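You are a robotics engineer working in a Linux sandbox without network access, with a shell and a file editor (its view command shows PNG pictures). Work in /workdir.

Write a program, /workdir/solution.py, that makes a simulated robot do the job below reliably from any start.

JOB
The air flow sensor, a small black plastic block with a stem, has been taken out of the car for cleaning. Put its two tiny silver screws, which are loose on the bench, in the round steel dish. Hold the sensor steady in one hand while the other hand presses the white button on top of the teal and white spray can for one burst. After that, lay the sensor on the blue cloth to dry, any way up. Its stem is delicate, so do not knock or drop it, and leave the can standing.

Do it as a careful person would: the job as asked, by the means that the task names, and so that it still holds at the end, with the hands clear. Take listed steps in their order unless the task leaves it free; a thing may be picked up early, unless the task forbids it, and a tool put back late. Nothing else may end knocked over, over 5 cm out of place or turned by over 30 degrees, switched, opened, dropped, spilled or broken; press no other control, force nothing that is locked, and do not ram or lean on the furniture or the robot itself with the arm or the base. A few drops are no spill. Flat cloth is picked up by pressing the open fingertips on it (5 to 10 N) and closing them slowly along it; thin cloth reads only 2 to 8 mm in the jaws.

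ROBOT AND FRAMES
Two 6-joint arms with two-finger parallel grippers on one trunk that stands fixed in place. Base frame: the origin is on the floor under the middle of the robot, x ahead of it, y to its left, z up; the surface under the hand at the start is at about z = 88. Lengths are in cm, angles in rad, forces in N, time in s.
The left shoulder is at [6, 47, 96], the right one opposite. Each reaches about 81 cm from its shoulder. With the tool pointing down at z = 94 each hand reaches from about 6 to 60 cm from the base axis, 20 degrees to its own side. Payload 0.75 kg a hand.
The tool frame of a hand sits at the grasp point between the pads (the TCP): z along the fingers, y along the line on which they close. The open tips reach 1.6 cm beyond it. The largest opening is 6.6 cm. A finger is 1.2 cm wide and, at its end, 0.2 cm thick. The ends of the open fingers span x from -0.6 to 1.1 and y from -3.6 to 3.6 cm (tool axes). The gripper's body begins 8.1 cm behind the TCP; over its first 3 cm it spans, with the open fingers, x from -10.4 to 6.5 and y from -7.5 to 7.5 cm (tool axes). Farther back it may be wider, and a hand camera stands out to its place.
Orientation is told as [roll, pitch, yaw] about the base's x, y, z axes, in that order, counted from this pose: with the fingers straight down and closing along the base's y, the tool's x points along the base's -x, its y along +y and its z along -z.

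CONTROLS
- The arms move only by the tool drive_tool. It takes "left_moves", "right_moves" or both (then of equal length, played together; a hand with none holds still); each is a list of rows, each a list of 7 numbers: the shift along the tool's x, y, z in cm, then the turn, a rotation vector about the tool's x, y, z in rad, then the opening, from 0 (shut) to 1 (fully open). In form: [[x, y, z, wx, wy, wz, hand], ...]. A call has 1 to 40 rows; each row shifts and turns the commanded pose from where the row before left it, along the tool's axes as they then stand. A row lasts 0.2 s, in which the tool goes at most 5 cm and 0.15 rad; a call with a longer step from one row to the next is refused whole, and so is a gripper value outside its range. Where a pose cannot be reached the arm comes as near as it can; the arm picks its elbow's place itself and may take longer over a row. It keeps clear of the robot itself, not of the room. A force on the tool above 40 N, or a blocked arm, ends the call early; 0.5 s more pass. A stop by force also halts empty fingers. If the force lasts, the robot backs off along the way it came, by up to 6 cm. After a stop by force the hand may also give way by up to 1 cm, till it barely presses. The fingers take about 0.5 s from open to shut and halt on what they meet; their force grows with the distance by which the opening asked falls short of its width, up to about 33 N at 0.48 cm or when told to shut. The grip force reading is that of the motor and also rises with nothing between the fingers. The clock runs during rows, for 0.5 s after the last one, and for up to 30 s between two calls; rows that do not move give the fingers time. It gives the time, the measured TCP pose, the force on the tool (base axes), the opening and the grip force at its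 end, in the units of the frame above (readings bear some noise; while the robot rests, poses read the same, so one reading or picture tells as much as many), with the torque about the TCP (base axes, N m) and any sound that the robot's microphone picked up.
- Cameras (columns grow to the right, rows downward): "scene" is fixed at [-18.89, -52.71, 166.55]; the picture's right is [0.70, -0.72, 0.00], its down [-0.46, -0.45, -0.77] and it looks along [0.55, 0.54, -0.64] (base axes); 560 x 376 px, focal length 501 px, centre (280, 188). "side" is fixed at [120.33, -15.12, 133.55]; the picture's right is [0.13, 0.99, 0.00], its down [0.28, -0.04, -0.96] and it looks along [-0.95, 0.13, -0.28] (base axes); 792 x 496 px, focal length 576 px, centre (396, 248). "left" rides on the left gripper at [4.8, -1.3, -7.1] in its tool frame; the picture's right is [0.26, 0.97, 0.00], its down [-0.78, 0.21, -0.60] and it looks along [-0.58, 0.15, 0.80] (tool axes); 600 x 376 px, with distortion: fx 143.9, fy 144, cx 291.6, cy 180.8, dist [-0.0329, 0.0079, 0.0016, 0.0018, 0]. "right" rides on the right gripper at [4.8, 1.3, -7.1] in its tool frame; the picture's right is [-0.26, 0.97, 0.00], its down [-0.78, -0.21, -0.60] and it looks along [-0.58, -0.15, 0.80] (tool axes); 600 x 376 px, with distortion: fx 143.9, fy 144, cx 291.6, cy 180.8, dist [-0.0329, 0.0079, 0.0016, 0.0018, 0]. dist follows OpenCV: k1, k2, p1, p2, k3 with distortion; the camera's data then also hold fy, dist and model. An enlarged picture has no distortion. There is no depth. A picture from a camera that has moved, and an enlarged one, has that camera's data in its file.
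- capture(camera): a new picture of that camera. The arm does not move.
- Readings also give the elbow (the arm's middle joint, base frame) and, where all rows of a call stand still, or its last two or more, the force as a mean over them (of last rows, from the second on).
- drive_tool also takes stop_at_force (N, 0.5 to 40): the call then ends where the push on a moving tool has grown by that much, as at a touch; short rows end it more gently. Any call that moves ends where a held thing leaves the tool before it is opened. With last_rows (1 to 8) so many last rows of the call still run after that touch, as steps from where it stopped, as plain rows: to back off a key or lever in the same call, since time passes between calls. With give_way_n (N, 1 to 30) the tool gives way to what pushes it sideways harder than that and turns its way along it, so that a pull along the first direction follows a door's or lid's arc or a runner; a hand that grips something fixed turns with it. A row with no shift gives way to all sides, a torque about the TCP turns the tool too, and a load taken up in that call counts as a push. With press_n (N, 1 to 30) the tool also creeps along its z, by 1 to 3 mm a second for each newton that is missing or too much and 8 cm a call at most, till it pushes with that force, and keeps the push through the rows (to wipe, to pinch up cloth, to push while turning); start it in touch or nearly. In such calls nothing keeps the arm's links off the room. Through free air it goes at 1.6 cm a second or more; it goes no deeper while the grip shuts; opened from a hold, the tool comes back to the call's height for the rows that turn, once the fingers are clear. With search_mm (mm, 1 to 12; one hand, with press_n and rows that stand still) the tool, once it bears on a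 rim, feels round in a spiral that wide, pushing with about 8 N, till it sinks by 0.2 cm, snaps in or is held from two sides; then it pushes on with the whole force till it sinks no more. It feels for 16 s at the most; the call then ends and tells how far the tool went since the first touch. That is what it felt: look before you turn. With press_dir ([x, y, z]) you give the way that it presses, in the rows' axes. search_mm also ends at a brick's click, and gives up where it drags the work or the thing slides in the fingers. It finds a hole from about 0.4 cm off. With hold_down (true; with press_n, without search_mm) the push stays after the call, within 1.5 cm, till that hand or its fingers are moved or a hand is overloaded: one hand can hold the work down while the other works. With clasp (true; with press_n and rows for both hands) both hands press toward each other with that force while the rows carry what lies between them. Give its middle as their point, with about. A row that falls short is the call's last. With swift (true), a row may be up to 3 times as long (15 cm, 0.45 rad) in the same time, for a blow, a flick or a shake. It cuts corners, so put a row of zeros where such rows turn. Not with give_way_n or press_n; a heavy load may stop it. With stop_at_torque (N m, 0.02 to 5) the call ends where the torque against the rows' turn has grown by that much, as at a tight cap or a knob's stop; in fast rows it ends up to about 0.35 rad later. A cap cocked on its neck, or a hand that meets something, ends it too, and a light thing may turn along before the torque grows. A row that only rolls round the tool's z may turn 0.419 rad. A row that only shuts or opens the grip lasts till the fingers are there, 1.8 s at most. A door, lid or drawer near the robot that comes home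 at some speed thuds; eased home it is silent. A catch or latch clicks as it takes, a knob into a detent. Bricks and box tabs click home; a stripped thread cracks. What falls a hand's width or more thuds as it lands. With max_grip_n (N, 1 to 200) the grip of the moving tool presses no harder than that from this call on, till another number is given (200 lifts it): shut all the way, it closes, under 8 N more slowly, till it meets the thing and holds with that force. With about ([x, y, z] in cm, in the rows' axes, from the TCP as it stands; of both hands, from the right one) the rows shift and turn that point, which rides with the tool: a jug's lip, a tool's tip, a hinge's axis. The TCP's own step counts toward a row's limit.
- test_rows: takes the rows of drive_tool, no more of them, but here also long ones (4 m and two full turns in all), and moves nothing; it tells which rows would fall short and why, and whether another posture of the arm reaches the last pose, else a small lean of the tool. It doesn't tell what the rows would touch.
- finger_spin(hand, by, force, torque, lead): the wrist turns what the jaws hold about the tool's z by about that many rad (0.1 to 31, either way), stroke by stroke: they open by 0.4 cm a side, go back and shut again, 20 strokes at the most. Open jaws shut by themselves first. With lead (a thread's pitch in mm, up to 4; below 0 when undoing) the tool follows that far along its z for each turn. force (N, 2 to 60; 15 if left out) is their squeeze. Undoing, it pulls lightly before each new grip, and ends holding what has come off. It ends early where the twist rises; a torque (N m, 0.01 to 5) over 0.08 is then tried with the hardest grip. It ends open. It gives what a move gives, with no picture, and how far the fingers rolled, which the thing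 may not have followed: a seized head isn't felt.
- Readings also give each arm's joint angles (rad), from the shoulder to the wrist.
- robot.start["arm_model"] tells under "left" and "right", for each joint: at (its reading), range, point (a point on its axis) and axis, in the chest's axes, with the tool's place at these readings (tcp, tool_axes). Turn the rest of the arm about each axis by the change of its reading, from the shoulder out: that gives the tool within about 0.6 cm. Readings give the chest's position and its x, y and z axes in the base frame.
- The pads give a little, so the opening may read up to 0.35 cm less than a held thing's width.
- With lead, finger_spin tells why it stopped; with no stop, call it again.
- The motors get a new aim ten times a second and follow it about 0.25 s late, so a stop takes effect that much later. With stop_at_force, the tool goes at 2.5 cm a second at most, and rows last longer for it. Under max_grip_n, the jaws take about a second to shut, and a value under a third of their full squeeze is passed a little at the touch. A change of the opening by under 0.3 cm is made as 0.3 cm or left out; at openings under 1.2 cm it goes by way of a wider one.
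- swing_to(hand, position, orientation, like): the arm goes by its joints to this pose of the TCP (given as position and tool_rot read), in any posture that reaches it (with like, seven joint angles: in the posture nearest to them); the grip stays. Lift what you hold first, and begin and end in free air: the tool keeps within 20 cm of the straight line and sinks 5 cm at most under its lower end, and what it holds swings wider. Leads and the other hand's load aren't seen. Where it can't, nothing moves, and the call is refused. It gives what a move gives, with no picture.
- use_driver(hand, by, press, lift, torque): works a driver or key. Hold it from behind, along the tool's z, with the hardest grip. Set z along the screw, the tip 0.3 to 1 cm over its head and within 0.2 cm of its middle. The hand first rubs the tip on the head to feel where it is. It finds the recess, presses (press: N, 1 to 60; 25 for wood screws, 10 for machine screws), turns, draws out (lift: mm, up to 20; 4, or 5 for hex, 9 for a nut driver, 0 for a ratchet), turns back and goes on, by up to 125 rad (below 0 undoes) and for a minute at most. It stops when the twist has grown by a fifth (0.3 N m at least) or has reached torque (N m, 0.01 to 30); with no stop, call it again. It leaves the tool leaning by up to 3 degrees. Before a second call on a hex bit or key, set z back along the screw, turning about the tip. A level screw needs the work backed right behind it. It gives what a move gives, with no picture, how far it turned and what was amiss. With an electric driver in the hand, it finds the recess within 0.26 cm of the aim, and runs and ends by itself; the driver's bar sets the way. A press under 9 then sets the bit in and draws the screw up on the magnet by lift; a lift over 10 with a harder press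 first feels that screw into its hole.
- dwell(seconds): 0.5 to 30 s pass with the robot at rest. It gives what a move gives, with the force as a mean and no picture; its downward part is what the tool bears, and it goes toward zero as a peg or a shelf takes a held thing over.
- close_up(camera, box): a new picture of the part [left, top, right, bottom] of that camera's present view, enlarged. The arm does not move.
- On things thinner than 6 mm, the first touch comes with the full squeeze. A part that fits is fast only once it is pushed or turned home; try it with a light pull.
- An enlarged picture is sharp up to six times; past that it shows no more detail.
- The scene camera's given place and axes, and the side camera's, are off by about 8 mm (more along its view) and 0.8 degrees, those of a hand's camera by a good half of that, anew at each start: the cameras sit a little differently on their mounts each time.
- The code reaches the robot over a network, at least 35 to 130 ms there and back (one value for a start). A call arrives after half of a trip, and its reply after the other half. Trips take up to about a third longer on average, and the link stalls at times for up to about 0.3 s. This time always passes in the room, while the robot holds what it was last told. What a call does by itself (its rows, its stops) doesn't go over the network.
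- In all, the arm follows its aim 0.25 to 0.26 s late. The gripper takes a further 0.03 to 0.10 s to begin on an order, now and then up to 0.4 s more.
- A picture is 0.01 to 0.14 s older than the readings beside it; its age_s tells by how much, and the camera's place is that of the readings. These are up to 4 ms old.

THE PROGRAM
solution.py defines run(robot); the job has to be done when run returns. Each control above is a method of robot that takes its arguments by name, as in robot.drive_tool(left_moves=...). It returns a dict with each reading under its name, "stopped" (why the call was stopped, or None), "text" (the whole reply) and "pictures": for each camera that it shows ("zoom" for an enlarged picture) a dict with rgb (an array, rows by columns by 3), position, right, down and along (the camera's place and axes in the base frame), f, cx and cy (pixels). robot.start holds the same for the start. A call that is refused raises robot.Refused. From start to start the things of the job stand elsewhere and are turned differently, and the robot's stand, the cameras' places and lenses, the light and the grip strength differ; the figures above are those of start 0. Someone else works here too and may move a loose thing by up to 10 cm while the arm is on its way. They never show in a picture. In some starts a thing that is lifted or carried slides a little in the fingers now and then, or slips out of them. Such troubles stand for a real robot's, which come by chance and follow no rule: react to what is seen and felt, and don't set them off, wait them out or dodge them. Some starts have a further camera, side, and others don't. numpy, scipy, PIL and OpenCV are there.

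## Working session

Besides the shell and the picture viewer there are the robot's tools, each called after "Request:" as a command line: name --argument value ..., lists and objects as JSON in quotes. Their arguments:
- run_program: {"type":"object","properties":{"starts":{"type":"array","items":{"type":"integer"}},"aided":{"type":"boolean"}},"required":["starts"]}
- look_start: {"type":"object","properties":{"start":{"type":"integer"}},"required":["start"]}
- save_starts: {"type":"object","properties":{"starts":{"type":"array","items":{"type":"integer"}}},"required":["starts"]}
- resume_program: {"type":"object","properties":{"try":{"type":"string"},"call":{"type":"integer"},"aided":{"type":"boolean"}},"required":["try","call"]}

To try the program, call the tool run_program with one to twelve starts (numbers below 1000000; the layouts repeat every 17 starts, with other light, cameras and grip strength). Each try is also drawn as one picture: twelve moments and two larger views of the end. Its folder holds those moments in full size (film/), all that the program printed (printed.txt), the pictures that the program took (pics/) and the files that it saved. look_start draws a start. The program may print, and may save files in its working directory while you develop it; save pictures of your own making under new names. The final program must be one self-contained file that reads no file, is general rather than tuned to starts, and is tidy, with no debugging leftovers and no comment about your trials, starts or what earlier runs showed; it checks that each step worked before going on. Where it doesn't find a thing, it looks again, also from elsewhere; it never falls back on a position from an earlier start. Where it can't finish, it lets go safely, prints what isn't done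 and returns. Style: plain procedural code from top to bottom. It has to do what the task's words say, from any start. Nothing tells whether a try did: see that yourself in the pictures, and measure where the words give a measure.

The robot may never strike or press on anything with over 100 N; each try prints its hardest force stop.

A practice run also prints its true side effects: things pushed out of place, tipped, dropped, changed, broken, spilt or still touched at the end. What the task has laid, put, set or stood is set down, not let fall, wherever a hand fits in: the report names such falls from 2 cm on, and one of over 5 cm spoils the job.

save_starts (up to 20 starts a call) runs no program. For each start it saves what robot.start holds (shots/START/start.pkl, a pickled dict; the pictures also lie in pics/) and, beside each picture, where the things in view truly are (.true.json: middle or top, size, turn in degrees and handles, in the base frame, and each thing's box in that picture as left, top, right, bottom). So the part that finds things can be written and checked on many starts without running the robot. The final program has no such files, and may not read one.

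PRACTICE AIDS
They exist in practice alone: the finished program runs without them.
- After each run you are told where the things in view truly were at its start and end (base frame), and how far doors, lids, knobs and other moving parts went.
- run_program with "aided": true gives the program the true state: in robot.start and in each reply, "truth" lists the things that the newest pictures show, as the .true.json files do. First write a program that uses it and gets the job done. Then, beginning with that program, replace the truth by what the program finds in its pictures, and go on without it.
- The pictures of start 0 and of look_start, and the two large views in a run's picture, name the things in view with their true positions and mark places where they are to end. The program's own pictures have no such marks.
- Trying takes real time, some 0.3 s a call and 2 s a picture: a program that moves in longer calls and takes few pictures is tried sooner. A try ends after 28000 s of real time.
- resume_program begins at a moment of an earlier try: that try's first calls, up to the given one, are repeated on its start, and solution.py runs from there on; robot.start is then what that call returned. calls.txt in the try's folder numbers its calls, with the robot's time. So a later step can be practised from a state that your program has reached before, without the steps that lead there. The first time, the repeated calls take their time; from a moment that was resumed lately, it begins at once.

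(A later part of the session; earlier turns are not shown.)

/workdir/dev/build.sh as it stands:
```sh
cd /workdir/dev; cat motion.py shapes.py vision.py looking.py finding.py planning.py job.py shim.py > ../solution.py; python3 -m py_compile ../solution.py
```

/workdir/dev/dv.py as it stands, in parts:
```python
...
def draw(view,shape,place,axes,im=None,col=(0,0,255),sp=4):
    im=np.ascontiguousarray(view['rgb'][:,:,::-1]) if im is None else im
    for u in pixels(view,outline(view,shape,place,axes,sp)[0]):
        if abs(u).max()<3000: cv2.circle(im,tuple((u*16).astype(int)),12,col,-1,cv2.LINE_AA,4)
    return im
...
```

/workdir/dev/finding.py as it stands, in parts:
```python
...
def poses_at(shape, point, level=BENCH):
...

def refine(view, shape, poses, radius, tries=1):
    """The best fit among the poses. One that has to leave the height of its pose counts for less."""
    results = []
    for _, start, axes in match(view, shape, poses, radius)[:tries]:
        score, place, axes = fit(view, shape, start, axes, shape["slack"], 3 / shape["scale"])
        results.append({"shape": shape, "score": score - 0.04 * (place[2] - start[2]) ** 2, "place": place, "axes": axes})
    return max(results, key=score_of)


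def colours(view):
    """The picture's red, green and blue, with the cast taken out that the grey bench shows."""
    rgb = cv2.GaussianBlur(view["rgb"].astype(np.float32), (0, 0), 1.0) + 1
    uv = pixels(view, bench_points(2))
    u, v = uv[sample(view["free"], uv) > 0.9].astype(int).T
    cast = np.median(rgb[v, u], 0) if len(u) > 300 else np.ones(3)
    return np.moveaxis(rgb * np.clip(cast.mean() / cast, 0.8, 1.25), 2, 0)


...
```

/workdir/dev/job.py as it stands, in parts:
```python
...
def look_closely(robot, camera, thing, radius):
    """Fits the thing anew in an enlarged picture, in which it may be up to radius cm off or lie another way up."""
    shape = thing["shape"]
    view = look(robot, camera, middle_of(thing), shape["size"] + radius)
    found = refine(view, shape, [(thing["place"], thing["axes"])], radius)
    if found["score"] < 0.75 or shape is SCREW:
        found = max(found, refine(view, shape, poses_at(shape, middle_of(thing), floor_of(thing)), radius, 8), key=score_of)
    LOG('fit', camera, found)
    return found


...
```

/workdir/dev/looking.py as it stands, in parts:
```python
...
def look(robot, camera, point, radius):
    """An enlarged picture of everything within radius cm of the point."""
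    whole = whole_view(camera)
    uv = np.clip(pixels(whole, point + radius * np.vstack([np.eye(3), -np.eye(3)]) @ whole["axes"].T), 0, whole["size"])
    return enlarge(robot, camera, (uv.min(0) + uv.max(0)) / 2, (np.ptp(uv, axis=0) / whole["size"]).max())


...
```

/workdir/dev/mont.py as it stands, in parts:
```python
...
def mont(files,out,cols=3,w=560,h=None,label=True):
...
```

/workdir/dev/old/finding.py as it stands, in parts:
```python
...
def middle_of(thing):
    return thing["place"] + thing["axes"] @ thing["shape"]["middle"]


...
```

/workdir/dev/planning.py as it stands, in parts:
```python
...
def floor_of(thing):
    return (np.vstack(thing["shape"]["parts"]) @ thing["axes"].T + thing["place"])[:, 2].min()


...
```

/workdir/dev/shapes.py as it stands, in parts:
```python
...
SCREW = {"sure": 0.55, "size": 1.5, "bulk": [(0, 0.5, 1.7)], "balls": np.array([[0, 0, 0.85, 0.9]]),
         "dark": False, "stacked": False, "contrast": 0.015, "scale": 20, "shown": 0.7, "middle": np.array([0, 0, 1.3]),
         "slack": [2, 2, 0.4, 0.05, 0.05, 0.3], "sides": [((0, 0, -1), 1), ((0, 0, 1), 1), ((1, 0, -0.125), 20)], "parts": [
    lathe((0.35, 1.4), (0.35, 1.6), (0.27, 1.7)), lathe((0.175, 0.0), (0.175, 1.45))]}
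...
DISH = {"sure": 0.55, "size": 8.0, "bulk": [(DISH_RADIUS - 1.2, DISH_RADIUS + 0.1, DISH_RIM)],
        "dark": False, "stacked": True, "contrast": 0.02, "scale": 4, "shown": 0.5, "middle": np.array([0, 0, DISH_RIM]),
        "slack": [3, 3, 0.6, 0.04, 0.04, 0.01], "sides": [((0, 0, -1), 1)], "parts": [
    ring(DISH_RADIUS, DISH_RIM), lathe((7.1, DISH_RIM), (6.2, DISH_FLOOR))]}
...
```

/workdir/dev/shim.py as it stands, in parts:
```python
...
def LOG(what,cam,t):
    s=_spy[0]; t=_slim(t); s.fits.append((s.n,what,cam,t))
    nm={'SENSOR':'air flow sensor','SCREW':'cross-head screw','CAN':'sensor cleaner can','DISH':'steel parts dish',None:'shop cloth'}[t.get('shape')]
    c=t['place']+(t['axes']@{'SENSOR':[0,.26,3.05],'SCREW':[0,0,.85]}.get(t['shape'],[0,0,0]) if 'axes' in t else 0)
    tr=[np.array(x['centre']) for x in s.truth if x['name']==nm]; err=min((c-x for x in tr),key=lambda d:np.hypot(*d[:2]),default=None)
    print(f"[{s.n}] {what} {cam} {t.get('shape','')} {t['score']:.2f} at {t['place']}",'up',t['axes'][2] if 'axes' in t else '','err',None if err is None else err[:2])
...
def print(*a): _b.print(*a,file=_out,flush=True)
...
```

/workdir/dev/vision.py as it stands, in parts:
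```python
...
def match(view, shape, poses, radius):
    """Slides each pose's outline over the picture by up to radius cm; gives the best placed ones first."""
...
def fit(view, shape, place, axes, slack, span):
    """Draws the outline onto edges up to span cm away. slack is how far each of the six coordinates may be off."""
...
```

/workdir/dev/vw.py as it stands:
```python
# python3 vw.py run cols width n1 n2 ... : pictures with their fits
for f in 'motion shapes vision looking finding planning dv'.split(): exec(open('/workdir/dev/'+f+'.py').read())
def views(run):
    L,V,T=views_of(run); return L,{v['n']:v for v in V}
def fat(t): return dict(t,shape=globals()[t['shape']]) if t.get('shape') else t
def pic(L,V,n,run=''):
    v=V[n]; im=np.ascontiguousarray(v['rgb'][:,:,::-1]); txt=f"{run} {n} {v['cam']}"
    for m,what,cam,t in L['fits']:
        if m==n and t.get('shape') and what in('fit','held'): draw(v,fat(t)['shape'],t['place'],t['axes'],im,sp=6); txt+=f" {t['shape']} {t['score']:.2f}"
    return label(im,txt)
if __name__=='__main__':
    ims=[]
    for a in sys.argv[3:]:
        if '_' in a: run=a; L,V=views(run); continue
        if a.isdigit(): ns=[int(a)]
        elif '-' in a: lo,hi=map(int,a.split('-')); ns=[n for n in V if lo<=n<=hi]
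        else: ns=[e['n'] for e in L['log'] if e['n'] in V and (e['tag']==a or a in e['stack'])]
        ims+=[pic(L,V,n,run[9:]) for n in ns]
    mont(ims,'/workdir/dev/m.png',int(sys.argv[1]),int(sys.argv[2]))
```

View /workdir/dev/m.png

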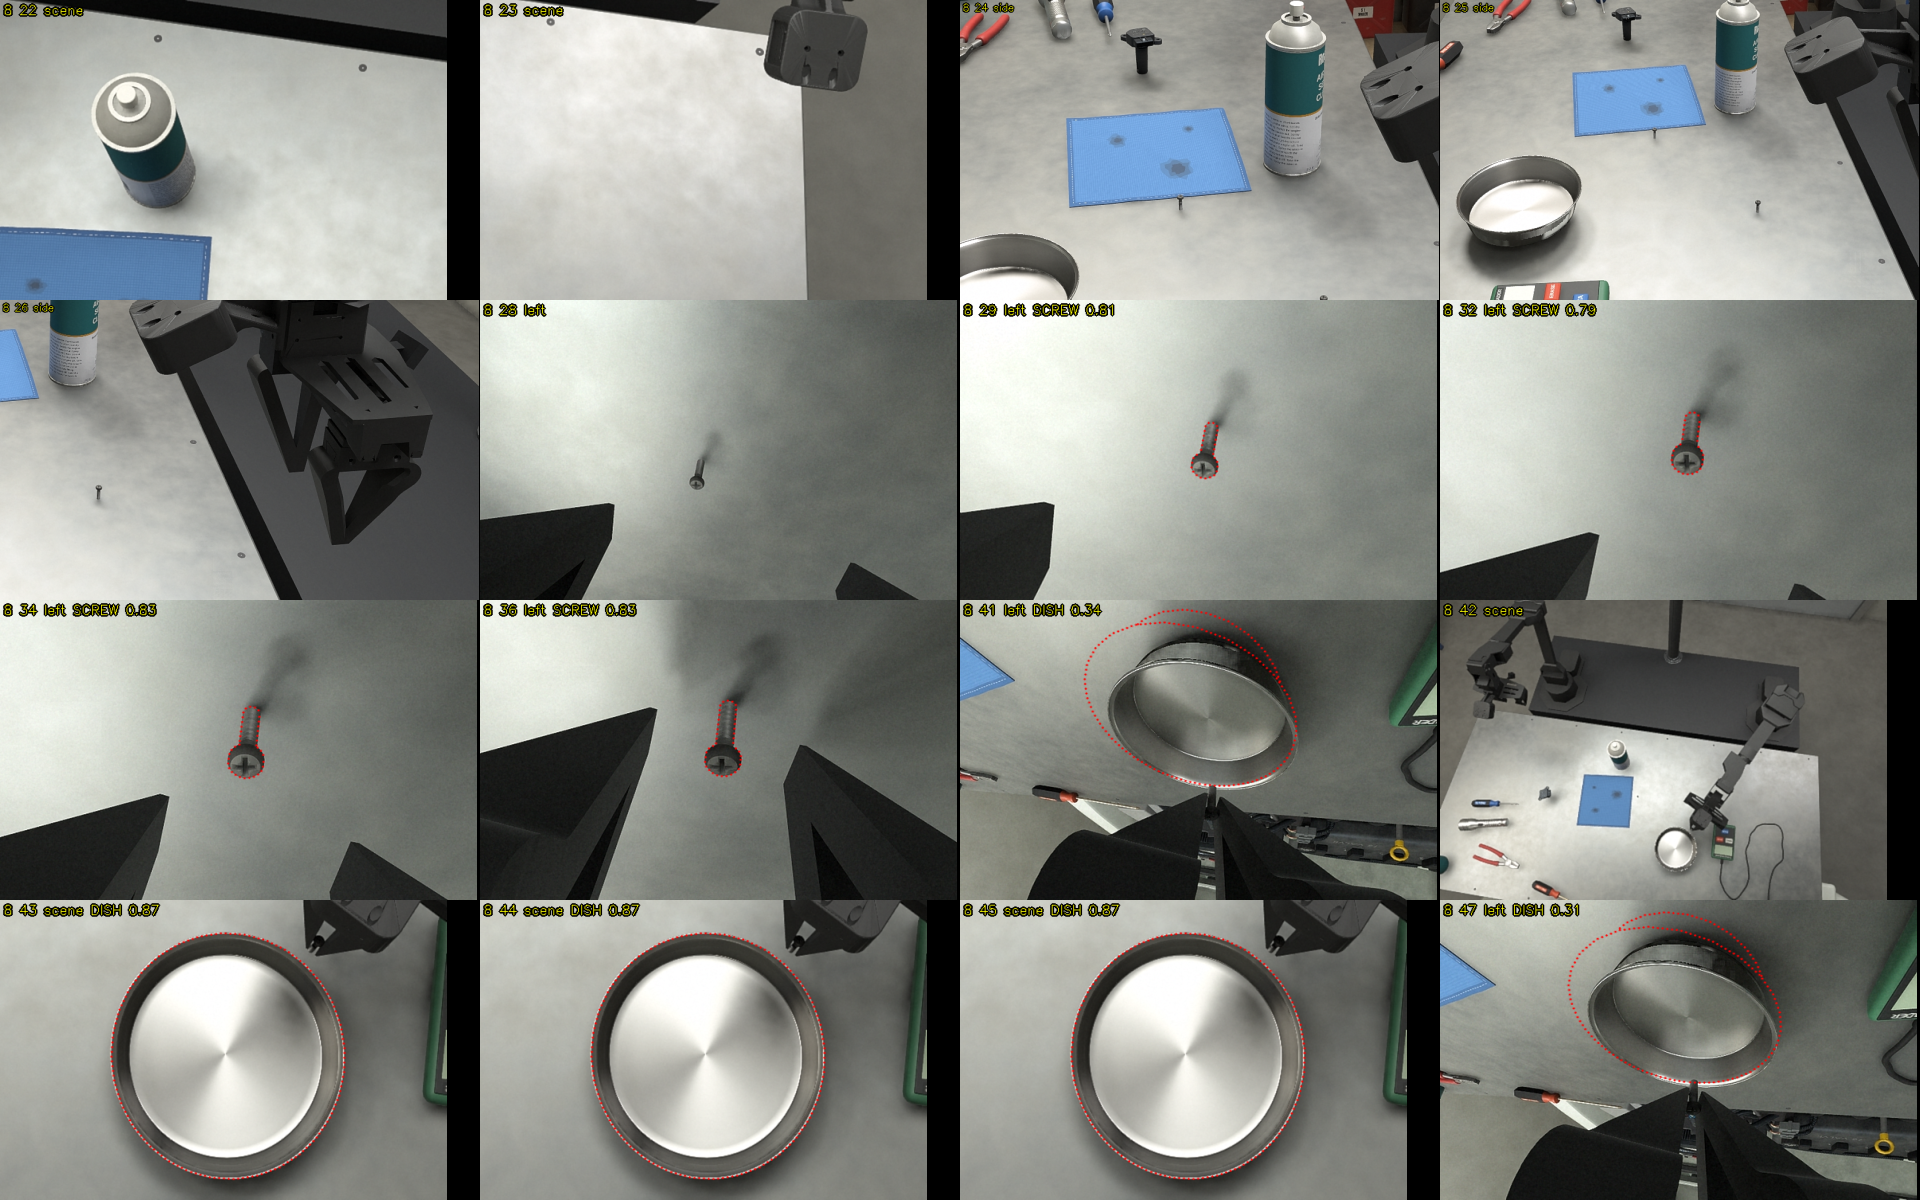

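```bash
cd /workdir/dev && python3 - <<'E'
s=open('finding.py').read()
a=s.index('def refine'); b=s.index('def colours')
s=s[:a]+'''def at_depths(view, shape, place, axes):
    """The pose, and the same nearer to the camera and farther from it where that changes the thing's looks."""
    sight = place + axes @ shape["middle"] - view["place"]
    steps = 0 if shape is SCREW or np.linalg.norm(sight) > 50 else 5
    return [(place + 0.04 * step * sight, axes) for step in sorted(range(-steps, steps + 1), key=abs)]


def refine(view, shape, poses, radius, tries=1):
    """The best fit among the poses. A screw that has to leave the height of its pose counts for less."""
    if len(poses) == 1:
        poses, tries = at_depths(view, shape, *poses[0]), 2
    results = []
    for _, start, axes in match(view, shape, poses, radius)[:tries]:
        if shape is not SCREW:
            start = match(view, shape, at_depths(view, shape, start, axes), min(radius, 1.5))[0][1]
        score, place, axes = fit(view, shape, start, axes, shape["slack"], 3 / shape["scale"])
        score -= 0.04 * (place[2] - start[2]) ** 2 * (shape is SCREW)
        results.append({"shape": shape, "score": score, "place": place, "axes": axes})
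    return max(results, key=score_of)


def refit(view, thing, radius):
    """Fits a thing that may be up to radius cm off or lie another way up."""
    shape = thing["shape"]
    found = refine(view, shape, [(thing["place"], thing["axes"])], radius)
    if found["score"] < 0.75 or shape is SCREW:
        found = max(found, refine(view, shape, poses_at(shape, middle_of(thing), floor_of(thing)), radius, 8), key=score_of)
    return found


'''+s[b:]
open('finding.py','w').write(s)
s=open('job.py').read()
a=s.index('    """Fits the thing anew'); b=s.index("    LOG('fit'")
s=s[:a]+'''    found = refit(look(robot, camera, middle_of(thing), thing["shape"]["size"] + radius), thing, radius)
'''+s[b:]
open('job.py','w').write(s)
E
cat > t19.py <<'E'
exec(open('vw.py').read().split("if __name__")[0])
L,V=views('010_start8'); ims=[]
for n in (41,47,53,59):
    v=V[n]; t0=time.time(); f=refit(v,fat(v['things']['dish']),5); print(f['score'],f['place'],f['axes'][2],time.time()-t0); ims.append(draw(v,DISH,f['place'],f['axes'],sp=6))
mont(ims,'m.png',2,700)
E
python3 t19.py
```

```text
0.723624004801198 [66.69 12.57 88.46] [ 0.01 -0.03  1.  ] 0.1494140625
0.4561567657178313 [68.05 11.67 88.04] [-0.01 -0.01  1.  ] 0.13405108451843262
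0.7264849804466773 [66.64 12.55 88.51] [ 0.01 -0.03  1.  ] 0.13698053359985352
0.7445855598695007 [66.61 12.6  88.52] [ 0.01 -0.03  1.  ] 0.1499326229095459
```

View /workdir/dev/m.png

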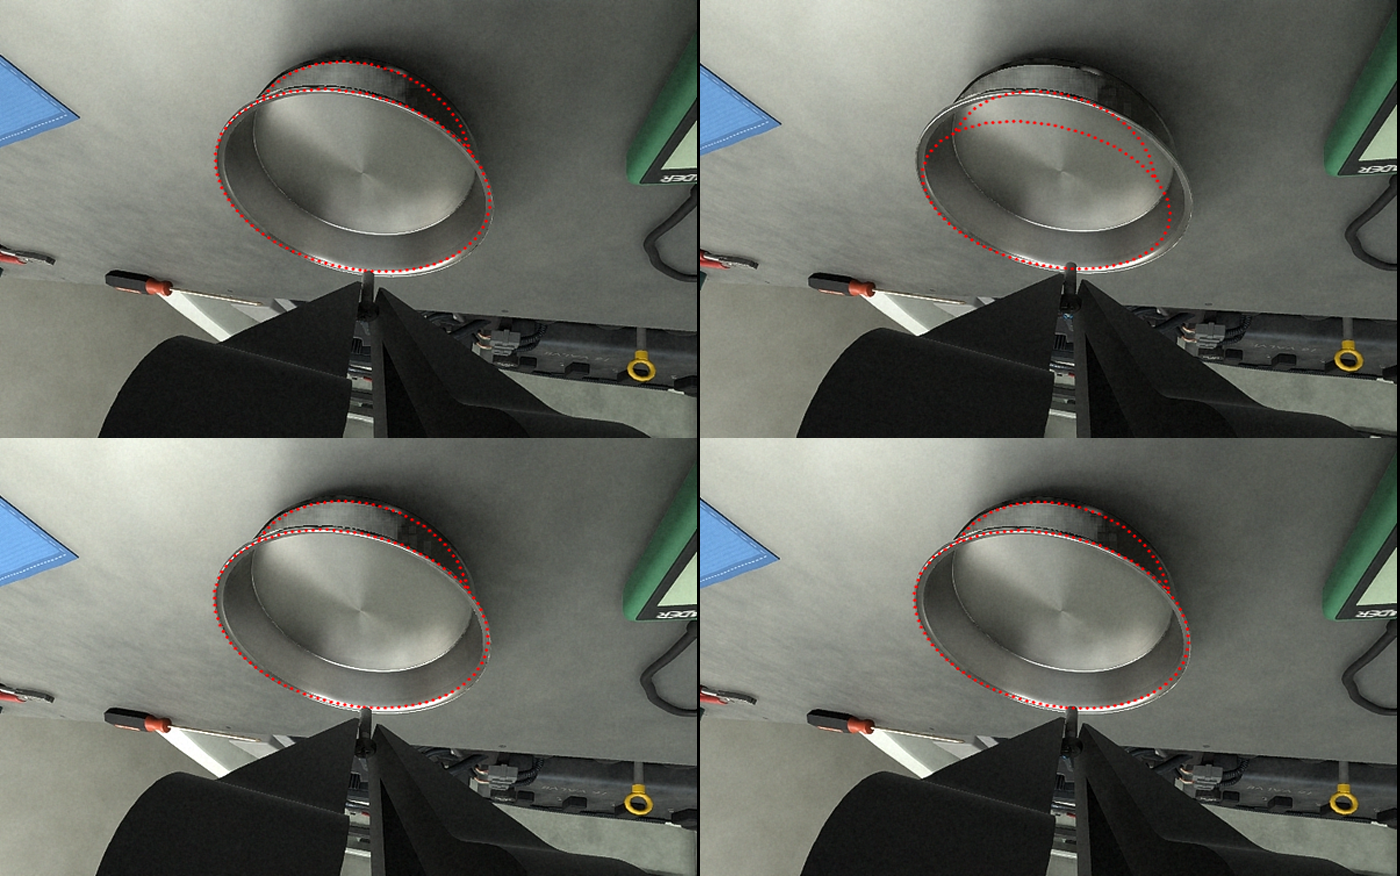

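```bash
cd /workdir/dev && wc -l *.py build.sh && cat build.sh && cat motion.py
```

```text
     8 common.py
    26 dv.py
    66 exp1.py
    44 exp2.py
    11 exp3.py
    18 exp4.py
    25 exphead.py
   153 finding.py
    15 jan.py
   351 job.py
    28 kin.py
    57 lib0.py
    84 looking.py
    14 mont.py
   266 motion.py
    28 overlay.py
   159 planning.py
     7 rest.py
    14 sens0.py
    64 sensfit.py
    54 shapes.py
    38 shim.py
    13 t1.py
    13 t10.py
    20 t11.py
    24 t12.py
     8 t13.py
    10 t14.py
    20 t15.py
    15 t16.py
    35 t17.py
    13 t18.py
     5 t19.py
    15 t2.py
    31 t3.py
    17 t4.py
    15 t5.py
    31 t6.py
    14 t7.py
    19 t8.py
    32 t9.py
    38 truepose.py
   138 vision.py
    68 vision_old.py
    19 vw.py
     1 build.sh
  2144 total
cd /workdir/dev; cat motion.py shapes.py vision.py looking.py finding.py planning.py job.py shim.py > ../solution.py; python3 -m py_compile ../solution.py
import numpy as np
import cv2
from scipy import ndimage
from scipy.spatial.transform import Rotation

BENCH, CLUTTER = 88.0, 2.0
HANDS = ("left", "right")
MIRROR = {"left": -1, "right": 1}
UPPER_ARM, FOREARM, HAND, ELBOW_BEND = 30.59, 30.0, 19.97, 0.1958
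JOINT_LOW = np.array([-2.9, -1.7, 0.72, -2.9, 0.25, -2.95])
JOINT_HIGH = np.array([2.9, 1.15, 3.0, 2.9, 2.13, 2.95])
JOINT_FRICTION = np.array([0.003, 0.017, 0.008, 0.005, 0.005, 0.005])
FULL_OPENING, TIP, PAD = 6.6, 1.6, 0.25
DOWN = np.diag([-1.0, 1.0, -1.0])
UP = np.array([0.0, 0.0, 1.0])
DISH_FLOOR, DISH_RIM, DISH_RADIUS = 1.35, 4.2, 7.4
arms = {}
cameras = {}
things = {}


class Setback(Exception):
    """A step did not go as planned."""


def turn_x(a):
    return np.array([[1, 0, 0], [0, np.cos(a), -np.sin(a)], [0, np.sin(a), np.cos(a)]])


def turn_y(a):
    return np.array([[np.cos(a), 0, np.sin(a)], [0, 1, 0], [-np.sin(a), 0, np.cos(a)]])


def turn_z(a):
    return np.array([[np.cos(a), -np.sin(a), 0], [np.sin(a), np.cos(a), 0], [0, 0, 1]])


def turn_by(vector):
    return Rotation.from_rotvec(vector).as_matrix()


def turn_between(a, b):
    return Rotation.from_matrix(a.T @ b).as_rotvec()


def pointing(heading, tilt):
    return turn_z(heading) @ turn_y(-tilt) @ DOWN


def other_hand(hand):
    return HANDS[1 - HANDS.index(hand)]


def middle_of(thing):
    return thing["place"] + thing["axes"] @ thing["shape"]["middle"]


def shoulder(hand):
    return np.array([6.0, -47.0 * MIRROR[hand], 96.0])


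def heading_to(hand, point):
    return np.arctan2(point[1] - shoulder(hand)[1], point[0] - shoulder(hand)[0])


def links(hand, q):
    s = MIRROR[hand]
    waist = turn_z(s * q[0])
    elbow = shoulder(hand) + UPPER_ARM * (waist @ turn_y(q[1] + ELBOW_BEND))[:, 2]
    forearm = waist @ turn_y(q[1] + q[2])
    wrist = elbow + FOREARM * forearm[:, 2]
    axes = forearm @ turn_z(s * q[3]) @ turn_y(q[4]) @ turn_z(s * q[5])
    return elbow, wrist, wrist + HAND * axes[:, 2], axes


def tool_pose(hand, q):
    return links(hand, q)[2:]


def joints_for(hand, place, axes):
    s = MIRROR[hand]
    d = place - HAND * axes[:, 2] - shoulder(hand)
    c = (d @ d - UPPER_ARM ** 2 - FOREARM ** 2) / (2 * UPPER_ARM * FOREARM)
    bend = np.arccos(np.clip(c, -1, 1))
    lean = np.arctan2(np.hypot(d[0], d[1]), d[2]) - np.arctan2(FOREARM * np.sin(bend), UPPER_ARM + FOREARM * np.cos(bend))
    heading = np.arctan2(d[1], d[0])
    m = (turn_z(heading) @ turn_y(lean + bend)).T @ axes
    return np.array([s * heading, lean - ELBOW_BEND, bend + ELBOW_BEND, s * np.arctan2(m[1, 2], m[0, 2]),
                     np.arccos(np.clip(m[2, 2], -1, 1)), s * np.arctan2(m[2, 1], -m[2, 0])])


def joint_room(q):
    return min((q - JOINT_LOW).min(), (JOINT_HIGH - q).min())


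FINGER_TIP = np.array([[0.75, 0.08, TIP], [-0.25, 0.08, TIP], [0.75, 0.21, TIP], [-0.25, 0.21, TIP]])
FINGER_ROOT = np.array([[0.55, 0.08, -4.4], [-1.6, 0.22, -4.4], [1.97, 2.79, -4.4], [-1.6, 2.79, -4.4]])
FINGER_BALLS = np.vstack([np.c_[np.linspace(FINGER_TIP, FINGER_ROOT, 7).reshape(-1, 3), np.full(28, 0.2)],
                          [[1.0, 1.7, -5.5, 1.6], [-0.6, 1.7, -5.5, 1.6]]])
BODY_BALLS = np.array([[0, y, -8.3, 2.7] for y in (-5.4, -2.7, 0, 2.7, 5.4)]
                      + [[4.8, 0, -9.3, 2.3], [-7.0, 0, -11.6, 2.8], [-9.0, 0, -10.6, 2.8],
                         [0, 0, -12.5, 3.6], [0, 0, -16, 4.2], [0, 0, -20, 4.0]])


def arm_balls(hand, q, width):
    """Balls that fill the arm: centres, radii, and which of them belong to the fingers and their load."""
    elbow, wrist, place, axes = links(hand, q)
    finger = FINGER_BALLS + [0, width / 2, 0, 0]
    balls = [finger, finger * [1, -1, 1, 1]]
    held = arms[hand]["held"]
    if held:
        balls.append(np.c_[held["shape"]["balls"][:, :3] @ held["axes"].T + held["place"], held["shape"]["balls"][:, 3]])
    tool = np.vstack(balls + [BODY_BALLS])
    forearm = wrist + np.linspace(0.15, 1, 7)[:, None] * (elbow - wrist)
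    radii = np.r_[tool[:, 3], np.full(7, 4.0)]
    return np.vstack([tool[:, :3] @ axes.T + place, forearm]), radii, np.arange(len(radii)) < len(tool) - len(BODY_BALLS)


def clearance(hand, q, width, touching=None):
    """The least gap to the known things and the other arm. Unless the hand is to touch something, it also stays over low clutter."""
    points, radii, fingers = arm_balls(hand, q, width)
    heights = points[:, 2] - BENCH
    gaps = [np.where(fingers, np.inf, heights) if touching else heights - (CLUTTER if "can" in things else BUTTON_TOP)]
    for name, thing in things.items():
        if name != touching and "shape" in thing:
            r = np.hypot(*(points - middle_of(thing))[:, :2].T)
            gaps += [np.hypot(np.maximum(0, np.maximum(r - outer, inner - r)), np.maximum(0, heights - top))
                     for inner, outer, top in thing["shape"]["bulk"]]
    other = other_hand(hand)
    there, sizes, _ = arm_balls(other, arms[other]["q"], arms[other]["width"])
    gaps.append((np.linalg.norm(points[:, None] - there, axis=2) - sizes).min(1) - 1.0)
    return (np.min(gaps, 0) - radii).min()


def roominess(hand, place, axes, back, width, touching=None, least=0.6):
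    """How well a pose suits the arm, together with the way to it from place + back."""
    path = [joints_for(hand, place + share * back, axes) for share in (0, 0.5, 1)]
    room = min(joint_room(q) for q in path)
    gap = min(clearance(hand, q, width, touching) for q in path) if room > 0 else 0
    if gap < least:
        return -np.inf
    return 3 * np.log(min(gap, least + 3.5)) + 5 * min(room, 0.35) - 0.4 * abs(path[0][3]) - 0.3 * abs(path[0][5])


def best_of(options, what):
    """The rest of the option whose first entry is highest."""
    best = max(options, key=lambda option: option[0], default=[-np.inf])
    if best[0] == -np.inf:
        raise Setback(f"no room to {what}")
    return best[1:]


def note(reply):
    for hand in HANDS:
        arm = arms[hand]
        arm["q"] = np.array(reply[hand + "_joint angles"])[[0, 1, 3, 4, 5, 6]]
        arm["place"] = np.array(reply[hand + "_position"])
        arm["axes"] = Rotation.from_euler("xyz", reply[hand + "_tool_rot"]).as_matrix() @ DOWN
        arm["width"] = reply[hand + "_gripper_width"]


def wake_arms(robot):
    for hand in HANDS:
        arms[hand] = {"sag": np.array([0, -0.01, 0, 0, 0, 0.0]), "opening": 1.0, "mount": np.zeros(3), "held": None}
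    note(robot.start)
    for hand in HANDS:
        arms[hand]["aim"] = arms[hand]["home"] = joints_for(hand, arms[hand]["place"], arms[hand]["axes"])


def drive(robot, hand, aims, openings=None, **options):
    arm = arms[hand]
    openings = [arm["opening"]] * len(aims) if openings is None else openings
    for first in range(0, len(aims), 40):
        rows = []
        for aim, opening in zip(aims[first:first + 40], openings[first:first + 40]):
            (p0, r0), (p1, r1) = tool_pose(hand, arm["aim"]), tool_pose(hand, aim)
            rows.append([float(v) for v in (*(r0.T @ (p1 - p0)), *turn_between(r0, r1), opening)])
            arm["aim"], arm["opening"] = aim, opening
        reply = robot.drive_tool(**{hand + "_moves": rows}, **options)
        note(reply)
        if reply["stopped"]:
            arm["aim"] = arm["q"] + arm["sag"]
            raise Setback(f"the {hand} arm was stopped: {reply['stopped']}")
    return reply


def steps_between(hand, q0, q1, pace):
    poses = [tool_pose(hand, q) for q in np.linspace(q0, q1, 7)]
    shift = max(np.linalg.norm(b[0] - a[0]) for a, b in zip(poses, poses[1:]))
    turn = max(np.linalg.norm(turn_between(a[1], b[1])) for a, b in zip(poses, poses[1:]))
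    count = int(np.ceil(6 * max(shift / pace, turn / min(0.12, 0.06 * pace), 1e-3)))
    return list(np.linspace(q0, q1, count + 1)[1:])


def follow(robot, hand, path, pace=3.0):
    arm = arms[hand]
    aims, q, way = [arm["aim"]], arm["q"], np.zeros(6)
    for goal in path:
        way = np.sign(goal - q) * (np.abs(goal - q) > 0.002)
        lead = arm["sag"] + way * JOINT_FRICTION
        aims += steps_between(hand, aims[-1], q + lead, 3.0)
        aims += steps_between(hand, aims[-1], goal + lead, pace)
        q = goal
    reply = drive(robot, hand, aims[1:] + [aims[-1]])
    arm["sag"] = arm["sag"] + q - arm["q"]
    return reply


def reach(robot, hand, place, axes, pace=1.5, within=0.2):
    goal = joints_for(hand, place, axes)
    for _ in range(4):
        follow(robot, hand, [goal], pace)
        if np.linalg.norm(arms[hand]["place"] - place) < within:
            break


def set_fingers(robot, hand, width, rows=1, **options):
    arm = arms[hand]
    openings = list(np.linspace(arm["opening"], width / FULL_OPENING, rows + 1)[1:]) + [width / FULL_OPENING] * 2
    return drive(robot, hand, [arm["aim"]] * len(openings), openings, **options)


def sink(robot, hand, depth, step):
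    """Lowers the tool step by step. After each, tells how far it lags behind and whether a click was heard."""
    arm = arms[hand]
    place, axes = tool_pose(hand, arm["q"])
    lead = arm["sag"] + JOINT_FRICTION * np.sign(joints_for(hand, place - UP, axes) - arm["q"])
    for asked in np.arange(step, depth, step):
        reply = drive(robot, hand, [joints_for(hand, place - asked * UP, axes) + lead] * 2)
        yield arm["place"][2] - place[2] + asked, "click" in reply["text"]


def shift(robot, hand, by, pace=1.5):
    place, axes = tool_pose(hand, arms[hand]["q"])
    goal = joints_for(hand, place + by, axes)
    follow(robot, hand, [np.clip(goal, JOINT_LOW - 0.05, JOINT_HIGH + 0.02)], pace)


def path_clearance(hand, path, width):
    return min(clearance(hand, q, width) for a, b in zip(path, path[1:])
               for q in np.linspace(a, b, int(np.abs(b - a)[:5].max() / 0.04 + abs(b - a)[5] / 0.2) + 2))


def travel(robot, hand, goal):
    """Goes to the joint angles through free air, over and round what is in the way."""
    arm = arms[hand]
    start, width = arm["q"], arm["width"]
    wanted = min(3.5, clearance(hand, start, width) - 0.3, clearance(hand, goal, width) - 0.3)
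    paths = [[start, goal]]
    for lift, back in [(lift, back) for lift in (0, 4, 9, 15, 22, 30) for back in (0, 8, 16)][1:]:
        raised = []
        for q in (start, goal):
            place, axes = tool_pose(hand, q)
            place = place + turn_z(heading_to(hand, place)) @ [-back, 0, lift]
            raised.append(np.clip(joints_for(hand, place, axes), JOINT_LOW, JOINT_HIGH))
        paths += [[start, raised[1], goal], [start, raised[0], goal], [start, *raised, goal]]
    for path in paths:
        if path_clearance(hand, path, width) >= wanted:
            return follow(robot, hand, path[1:], 2.0 if arm["held"] else 3.0)
    raise Setback(f"no clear way for the {hand} arm")


def park(robot, hand):
    arm = arms[hand]
    if np.abs(arm["q"] - arm["home"]).max() > 0.15:
        travel(robot, hand, arm["home"])
```

```bash
cd /workdir/dev && cat shapes.py vision.py looking.py
```

```text
def ring(radius, z, x=0.0, y=0.0, count=32):
    a = np.linspace(0, 2 * np.pi, count, endpoint=False)
    return np.c_[x + radius * np.cos(a), y + radius * np.sin(a), np.full(count, z)]


def lathe(*profile):
    return np.vstack([ring(radius, z) for radius, z in profile])


def prism(corners, low, high):
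    return np.array([[x, y, z] for z in (low, high) for x, y in corners])


def fingers(width, margin=0.0):
    one = np.vstack([FINGER_TIP, FINGER_ROOT])
    one = one + margin * np.sign(one - [PAD, 0.18, 0]) + [0, width / 2, 0]
    return {"dark": True, "stacked": False, "contrast": 0.04, "scale": 14, "shown": 0.2, "middle": np.array([0, 0, 1.0]),
            "parts": [one, one * [1, -1, 1]]}


SENSOR = {"sure": 0.55, "size": 5.0, "bulk": [(0, 4.0, 6.1)],
          "balls": np.array([[0, 0.3, 5.3, 2.8], [0, 0, 2.6, 1.1], [0, 0, 0.8, 1.2]]),
          "dark": True, "stacked": False, "contrast": 0.04, "scale": 9, "shown": 0.6, "middle": np.array([0, 0.3, 4.4]),
          "slack": [2, 2, 0.5, 0.06, 0.06, 0.3],
          "sides": [(down, 24) for down in ((0, 0, -1), (0, 0, 1), (0.94, 0.24, -0.24), (-0.84, -0.52, -0.16),
                                            (-0.29, -0.94, -0.15), (0, 0.94, -0.35), (-0.46, 0.81, -0.37))],
          "parts": [
    prism([(-1.53, 1.36), (-1.39, 1.54), (1.46, 1.48), (1.68, 1.25), (2.02, -0.44), (1.57, -1.01), (0.91, -1.31),
           (-0.91, -1.3), (-1.18, -1.11)], 4.7, 6.1),
    prism([(-0.98, 1), (1.48, 1), (1.48, 2.67), (-0.98, 2.67)], 5.05, 5.78),
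    prism([*ring(0.55, 0, -2.01, 1.3, 14)[:, :2], (-1.38, 1.67), (-1.27, -0.36)], 4.68, 5.23),
    prism([*ring(0.55, 0, 1.9, -1.6, 14)[:, :2], (0.28, -1.47), (1.88, -0.6)], 4.68, 5.23),
    lathe((0.83, 0.0), (0.83, 4.8))]}
SCREW = {"sure": 0.55, "size": 1.5, "bulk": [(0, 0.5, 1.7)], "balls": np.array([[0, 0, 0.85, 0.9]]),
         "dark": False, "stacked": False, "contrast": 0.015, "scale": 20, "shown": 0.7, "middle": np.array([0, 0, 1.3]),
         "slack": [2, 2, 0.4, 0.05, 0.05, 0.3], "sides": [((0, 0, -1), 1), ((0, 0, 1), 1), ((1, 0, -0.125), 20)], "parts": [
    lathe((0.35, 1.4), (0.35, 1.6), (0.27, 1.7)), lathe((0.175, 0.0), (0.175, 1.45))]}
CAN = {"sure": 0.5, "size": 7.0, "bulk": [(0, 3.4, 17), (0, 1.7, 20)],
       "dark": False, "stacked": True, "contrast": 0.02, "scale": 8, "shown": 0.45, "middle": np.array([0, 0, 16.0]),
       "slack": [2, 2, 0.6, 0.04, 0.04, 0.01], "sides": [((0, 0, -1), 1)], "parts": [
    ring(0.74, 20), lathe((0.74, 20), (0.74, 18.7)), ring(1.29, 18.3), ring(1.67, 18.3), lathe((1.67, 18.3), (1.67, 17.9)),
    lathe((1.64, 17.9), (2.67, 17.0), (3.02, 15.9)), ring(3.39, 15.9), lathe((3.39, 15.9), (3.39, 15.55)),
    lathe((3.3, 15.55), (3.3, 7.7)), lathe((3.3, 7.7), (3.3, 0))]}
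DISH = {"sure": 0.55, "size": 8.0, "bulk": [(DISH_RADIUS - 1.2, DISH_RADIUS + 0.1, DISH_RIM)],
        "dark": False, "stacked": True, "contrast": 0.02, "scale": 4, "shown": 0.5, "middle": np.array([0, 0, DISH_RIM]),
        "slack": [3, 3, 0.6, 0.04, 0.04, 0.01], "sides": [((0, 0, -1), 1)], "parts": [
    ring(DISH_RADIUS, DISH_RIM), lathe((7.1, DISH_RIM), (6.2, DISH_FLOOR))]}
SCREW_OPENING, BUTTON_TOP, NOZZLE_HEIGHT = 3.0, 20.0, 19.3
SENSOR_PINCHES = [([-0.35, 0.68, 5.55], [0, 1, 0], 4.0, 3.0), ([0.2, 0.68, 5.7], [0, 1, 0], 4.0, 2.0),
                  ([0.22, 0.3, 5.8], [1, 0.17, 0], 3.25, 1.0), ([0.35, -0.4, 5.7], [1, 0.17, 0], 3.25, 1.1),
                  ([0.25, 2.4, 5.42], [0, 0, 1], 0.73, -2.0)]
LOOKOUTS = np.array([[x, y, BENCH] for x, y in ((33, 5), (52, 5), (33, -15), (50, -32), (30, -38), (35, 28), (58, 28), (58, -14))])


def as_view(picture):
    axes = Rotation.from_matrix(np.array([picture["right"], picture["down"], picture["along"]]).T).as_matrix()
    rgb = np.ascontiguousarray(picture["rgb"])
    return {"rgb": rgb, "place": np.array(picture["position"], float), "axes": axes, "f": picture["f"],
            "centre": np.array([picture["cx"], picture["cy"]]) - 0.5, "size": np.array(rgb.shape[1::-1]),
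            "free": np.ones(rgb.shape[:2], np.uint8)}


def pixels(view, points):
    d = (points - view["place"]) @ view["axes"]
    return view["centre"] + view["f"] * d[..., :2] / np.maximum(d[..., 2:], 0.3)


def on_level(view, pixel, z):
    pixel = np.asarray(pixel, float)
    ray = np.concatenate([(pixel - view["centre"]) / view["f"], np.ones(pixel.shape[:-1] + (1,))], -1) @ view["axes"].T
    return view["place"] + ray * (z - view["place"][2]) / np.minimum(ray[..., 2:], -1e-3)


def pixels_per_cm(view, point):
    return view["f"] / max((point - view["place"]) @ view["axes"][:, 2], 0.3)


def sample(image, uv):
    return ndimage.map_coordinates(image, [uv[..., 1], uv[..., 0]], order=1, output=float)


def cover(view, points):
    hull = cv2.convexHull(np.clip(pixels(view, points), -9000, 9000).astype(np.int32))
    cv2.fillConvexPoly(view["free"], hull, 0)


def shrunk(view, factor):
    size = np.maximum(8, view["size"] * min(factor, 1.0)).astype(int)
    scale = size / view["size"]
    return {**view, "size": size, "f": view["f"] * scale.mean(), "centre": (view["centre"] + 0.5) * scale - 0.5,
            "rgb": cv2.resize(view["rgb"], tuple(size), interpolation=cv2.INTER_AREA),
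            "free": cv2.resize(view["free"], tuple(size), interpolation=cv2.INTER_NEAREST)}


def log_grey(view, blur):
    return cv2.GaussianBlur(np.log(view["rgb"].astype(np.float32).mean(2) + 25), (0, 0), blur)


def slopes(view, blur):
    grey = log_grey(view, blur)
    return [cv2.Sobel(grey, cv2.CV_32F, 1 - k, k) * view["free"] / 8 for k in (0, 1)]


def outline(view, shape, place, axes, spacing):
    """Points on the shape's visible contours, with their outward normals in the picture and their parts' numbers."""
    hulls = []
    for part in shape["parts"]:
        points = part @ axes.T + place
        uv = pixels(view, points)
        order = cv2.convexHull(uv.astype(np.float32), returnPoints=False)[:, 0]
        edge = np.roll(uv[order], -1, 0) - uv[order]
        length = np.linalg.norm(edge, axis=1) + 1e-9
        hulls.append((points[order], uv[order], np.c_[edge[:, 1], -edge[:, 0]] / length[:, None], length))
    found, normals = [], []
    for i, (points, uv, normal, length) in enumerate(hulls):
        way = np.r_[0, np.cumsum(length)]
        at = np.arange(min(spacing, way[-1]) / 2, way[-1], max(spacing, way[-1] / 300))
        k = np.searchsorted(way, at) - 1
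        share, depth = (at - way[k]) / length[k], np.maximum((points - view["place"]) @ view["axes"][:, 2], 0.3)
        share = share * depth[k] / (share * depth[k] + (1 - share) * np.roll(depth, -1)[k])
        p = points[k] + share[:, None] * (np.roll(points, -1, 0)[k] - points[k])
        keep = np.ones(len(p), bool)
        for j, (_, uv2, normal2, _) in enumerate(hulls):
            if j < i or (j > i and not shape["stacked"]):
                keep &= (pixels(view, p) @ normal2.T - (uv2 * normal2).sum(1)).max(1) > (0.3 if j < i else -0.3)
        found.append(p[keep])
        normals.append(normal[k][keep])
    return np.vstack(found), np.vstack(normals), np.repeat(np.arange(len(found)), [len(p) for p in found])


def edge_strength(shape, gx, gy, nx, ny):
    size = np.hypot(gx, gy) + 1e-6
    across = (gx * nx + gy * ny) / size
    across = np.maximum(across, 0) if shape["dark"] else np.abs(across)
    return across ** 4 * size / (size + shape["contrast"])


def match(view, shape, poses, radius):
    """Slides each pose's outline over the picture by up to radius cm; gives the best placed ones first."""
    place, axes = poses[0]
    view = shrunk(view, shape["scale"] / pixels_per_cm(view, place + axes @ shape["middle"]))
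    r = int(radius * pixels_per_cm(view, place + axes @ shape["middle"])) + 2
    gx, gy = slopes(view, 0.8)
    maps = [cv2.dilate(edge_strength(shape, gx, gy, np.cos(a), np.sin(a)), np.ones((3, 3))) for a in np.arange(16) * np.pi / 8]
    maps = np.pad(np.where(view["free"], maps, 0.25), ((0, 0), (2 * r, 2 * r), (2 * r, 2 * r)), constant_values=0.25)
    results = []
    for place, axes in poses:
        points, normals, _ = outline(view, shape, place, axes, 2.0)
        uv = np.clip(np.round(pixels(view, points)), -r, view["size"] + r - 1).astype(int) + r
        ways = np.round(np.arctan2(normals[:, 1], normals[:, 0]) * 8 / np.pi).astype(int) % 16
        total = sum(maps[k, v:v + 2 * r + 1, u:u + 2 * r + 1] for k, (u, v) in zip(ways, uv)) / len(ways)
        _, score, _, shift = cv2.minMaxLoc(cv2.blur(total, (3, 3)))
        middle = place + axes @ shape["middle"]
        results.append((score, place + on_level(view, pixels(view, middle) + shift - r, middle[2]) - middle, axes))
    return sorted(results, key=lambda result: -result[0])


def fit(view, shape, place, axes, slack, span):
    """Draws the outline onto edges up to span cm away. slack is how far each of the six coordinates may be off."""
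    middle, change = place + axes @ shape["middle"], np.zeros(6)
    view = shrunk(view, 4 * shape["scale"] / pixels_per_cm(view, middle))
    gx, gy = slopes(view, 1.1)
    score = 0.0
    for within in np.geomspace(max(span * pixels_per_cm(view, middle), 3), 2, 8):
        pivot, turned = middle + change[:3], turn_by(change[3:]) @ axes
        points, normals, parts = outline(view, shape, pivot - turned @ shape["middle"], turned, 3.0)
        uv = pixels(view, points)
        seen = sample(view["free"], uv) > 0.9
        if seen.sum() < 6:
            break
        points, normals, parts, uv = points[seen], normals[seen], parts[seen], uv[seen]
        steps = np.linspace(-within, within, int(4 * within) | 1)
        probes = uv[:, None] + steps[:, None] * normals[:, None]
        px, py = sample(gx, probes), sample(gy, probes)
        strength = edge_strength(shape, px, py, normals[:, :1], normals[:, 1:])
        peak = (strength * np.sqrt(np.hypot(px, py)) / (1 + 0.3 * (steps / within) ** 2)).argmax(1)
        offset, strength = steps[peak], strength[np.arange(len(peak)), peak]
        d = (points - view["place"]) @ view["axes"]
        slope = view["f"] / d[:, 2:] * np.c_[normals, -(normals * d[:, :2]).sum(1) / d[:, 2]] @ view["axes"].T
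        rows = np.c_[slope, np.cross(points - pivot, slope)]
        step, prior = np.zeros(6), np.diag(1 / np.square(slack))
        for spread in (within, within / 2, within / 3):
            weight = strength / (1 + ((offset - rows @ step) / spread) ** 2) ** 2 / 12
            step = np.linalg.solve(rows.T @ (rows * weight[:, None]) + prior, rows.T @ (weight * offset) - prior @ change)
        change = change + step
        support = strength * (np.abs(offset) < 1.9)
        weakest = min([support[parts == k].mean() for k in set(parts) if (parts == k).mean() > 0.15] + [support.mean()])
        score = (weakest if shape is SCREW else support.mean()) * min(1, seen.mean() / shape["shown"])
    turned = turn_by(change[3:]) @ axes
    return score, middle + change[:3] - turned @ shape["middle"], turned


def wake_cameras(robot):
    cameras.clear()
    for name, picture in robot.start["pictures"].items():
        view = cameras[name] = as_view(picture)
        if name in HANDS:
            arm = arms[name]
            view["place"], view["axes"] = (view["place"] - arm["place"]) @ arm["axes"], arm["axes"].T @ view["axes"]


def hide_fingers(view, hand):
    arm = arms[hand]
    knuckle = prism([(x, arm["width"] / 2 + y) for x in (-1, 2.7) for y in (0.9, 4.6)], -6.0, -3.3)
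    palm = prism([(x, y) for x in (-9, 0) for y in (-9, 9)], -6.5, -3.3)
    for part in fingers(arm["width"], 0.1)["parts"] + [knuckle, knuckle * [1, -1, 1], palm]:
        cover(view, part @ arm["axes"].T + arm["place"])


def whole_view(camera):
    view = dict(cameras[camera])
    if camera in HANDS:
        arm = arms[camera]
        view.update(place=arm["place"] + arm["axes"] @ (view["place"] + arm["mount"]), axes=arm["axes"] @ view["axes"],
                    free=view["free"].copy())
        hide_fingers(view, camera)
    return view


def enlarge(robot, camera, middle, share):
    size = cameras[camera]["size"]
    half = size / 2 * np.clip(share, 1 / 6, 1)
    middle = np.clip(middle, half, size - half)
    box = [int(v) for v in (*(middle - half), *(middle + half))]
    view = as_view(robot.close_up(camera=camera, box=box)["pictures"]["zoom"])
    if camera in HANDS:
        view["place"] = view["place"] + arms[camera]["axes"] @ arms[camera]["mount"]
        hide_fingers(view, camera)
    return view


def look(robot, camera, point, radius):
    """An enlarged picture of everything within radius cm of the point."""
    whole = whole_view(camera)
    uv = np.clip(pixels(whole, point + radius * np.vstack([np.eye(3), -np.eye(3)]) @ whole["axes"].T), 0, whole["size"])
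    return enlarge(robot, camera, (uv.min(0) + uv.max(0)) / 2, (np.ptp(uv, axis=0) / whole["size"]).max())


def tiles(robot, camera, points, scale):
    """Enlarged pictures, at about scale px a cm, that between them show all of the points that the camera sees."""
    whole = whole_view(camera)
    points = points[sample(whole["free"], pixels(whole, points)) > 0.9]
    uv, shares = pixels(whole, points), np.clip([pixels_per_cm(whole, p) / scale for p in points], 0, 1)
    left = shares > 1 / 8
    shares = np.maximum(shares, 1 / 6)
    while left.sum() > 2:
        shows = (np.abs(uv[:, None] - uv) < 0.45 * shares[:, None, None] * whole["size"]).all(2) & (shares[:, None] < 1.5 * shares)
        best = (shows & left).sum(1).argmax()
        left &= ~shows[best]
        yield enlarge(robot, camera, uv[best], shares[best])


def measure_mount(robot, hand):
    """Finds where the hand's camera sits against the fingertips that it sees."""
    arm, shape = arms[hand], fingers(arms[hand]["width"])
    view = look(robot, hand, arm["place"] + arm["axes"] @ [0, 0, 1.0], 5.0)
    view["free"][:] = 1
    poses = [(arm["place"] + depth * view["axes"][:, 2], arm["axes"]) for depth in np.arange(-2.4, 2.5, 0.3)]
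    slack = [2, 2, 2, 0.008, 0.008, 0.008]
    score, place, axes = max((fit(view, shape, *pose[1:], slack, 0.4) for pose in match(view, shape, poses, 2.2)[:8]),
                             key=lambda result: result[0])
    if score > 0.3:
        arm["mount"] = arm["mount"] + (arm["place"] - place + (arm["axes"] - axes) @ shape["middle"]) @ arm["axes"]
    return score


def bench_points(spacing):
    points = np.array([[x, y, BENCH] for x in np.arange(20, 73, spacing) for y in np.arange(-56, 57, spacing)])
    return points[in_reach(points)]


def in_reach(points):
    distance = np.min([np.linalg.norm((points - shoulder(hand))[..., :2], axis=-1) for hand in HANDS], 0)
    return (distance < 78) & (points[..., 0] > 17) & (points[..., 0] < 74) & (np.abs(points[..., 1]) < 58)
```

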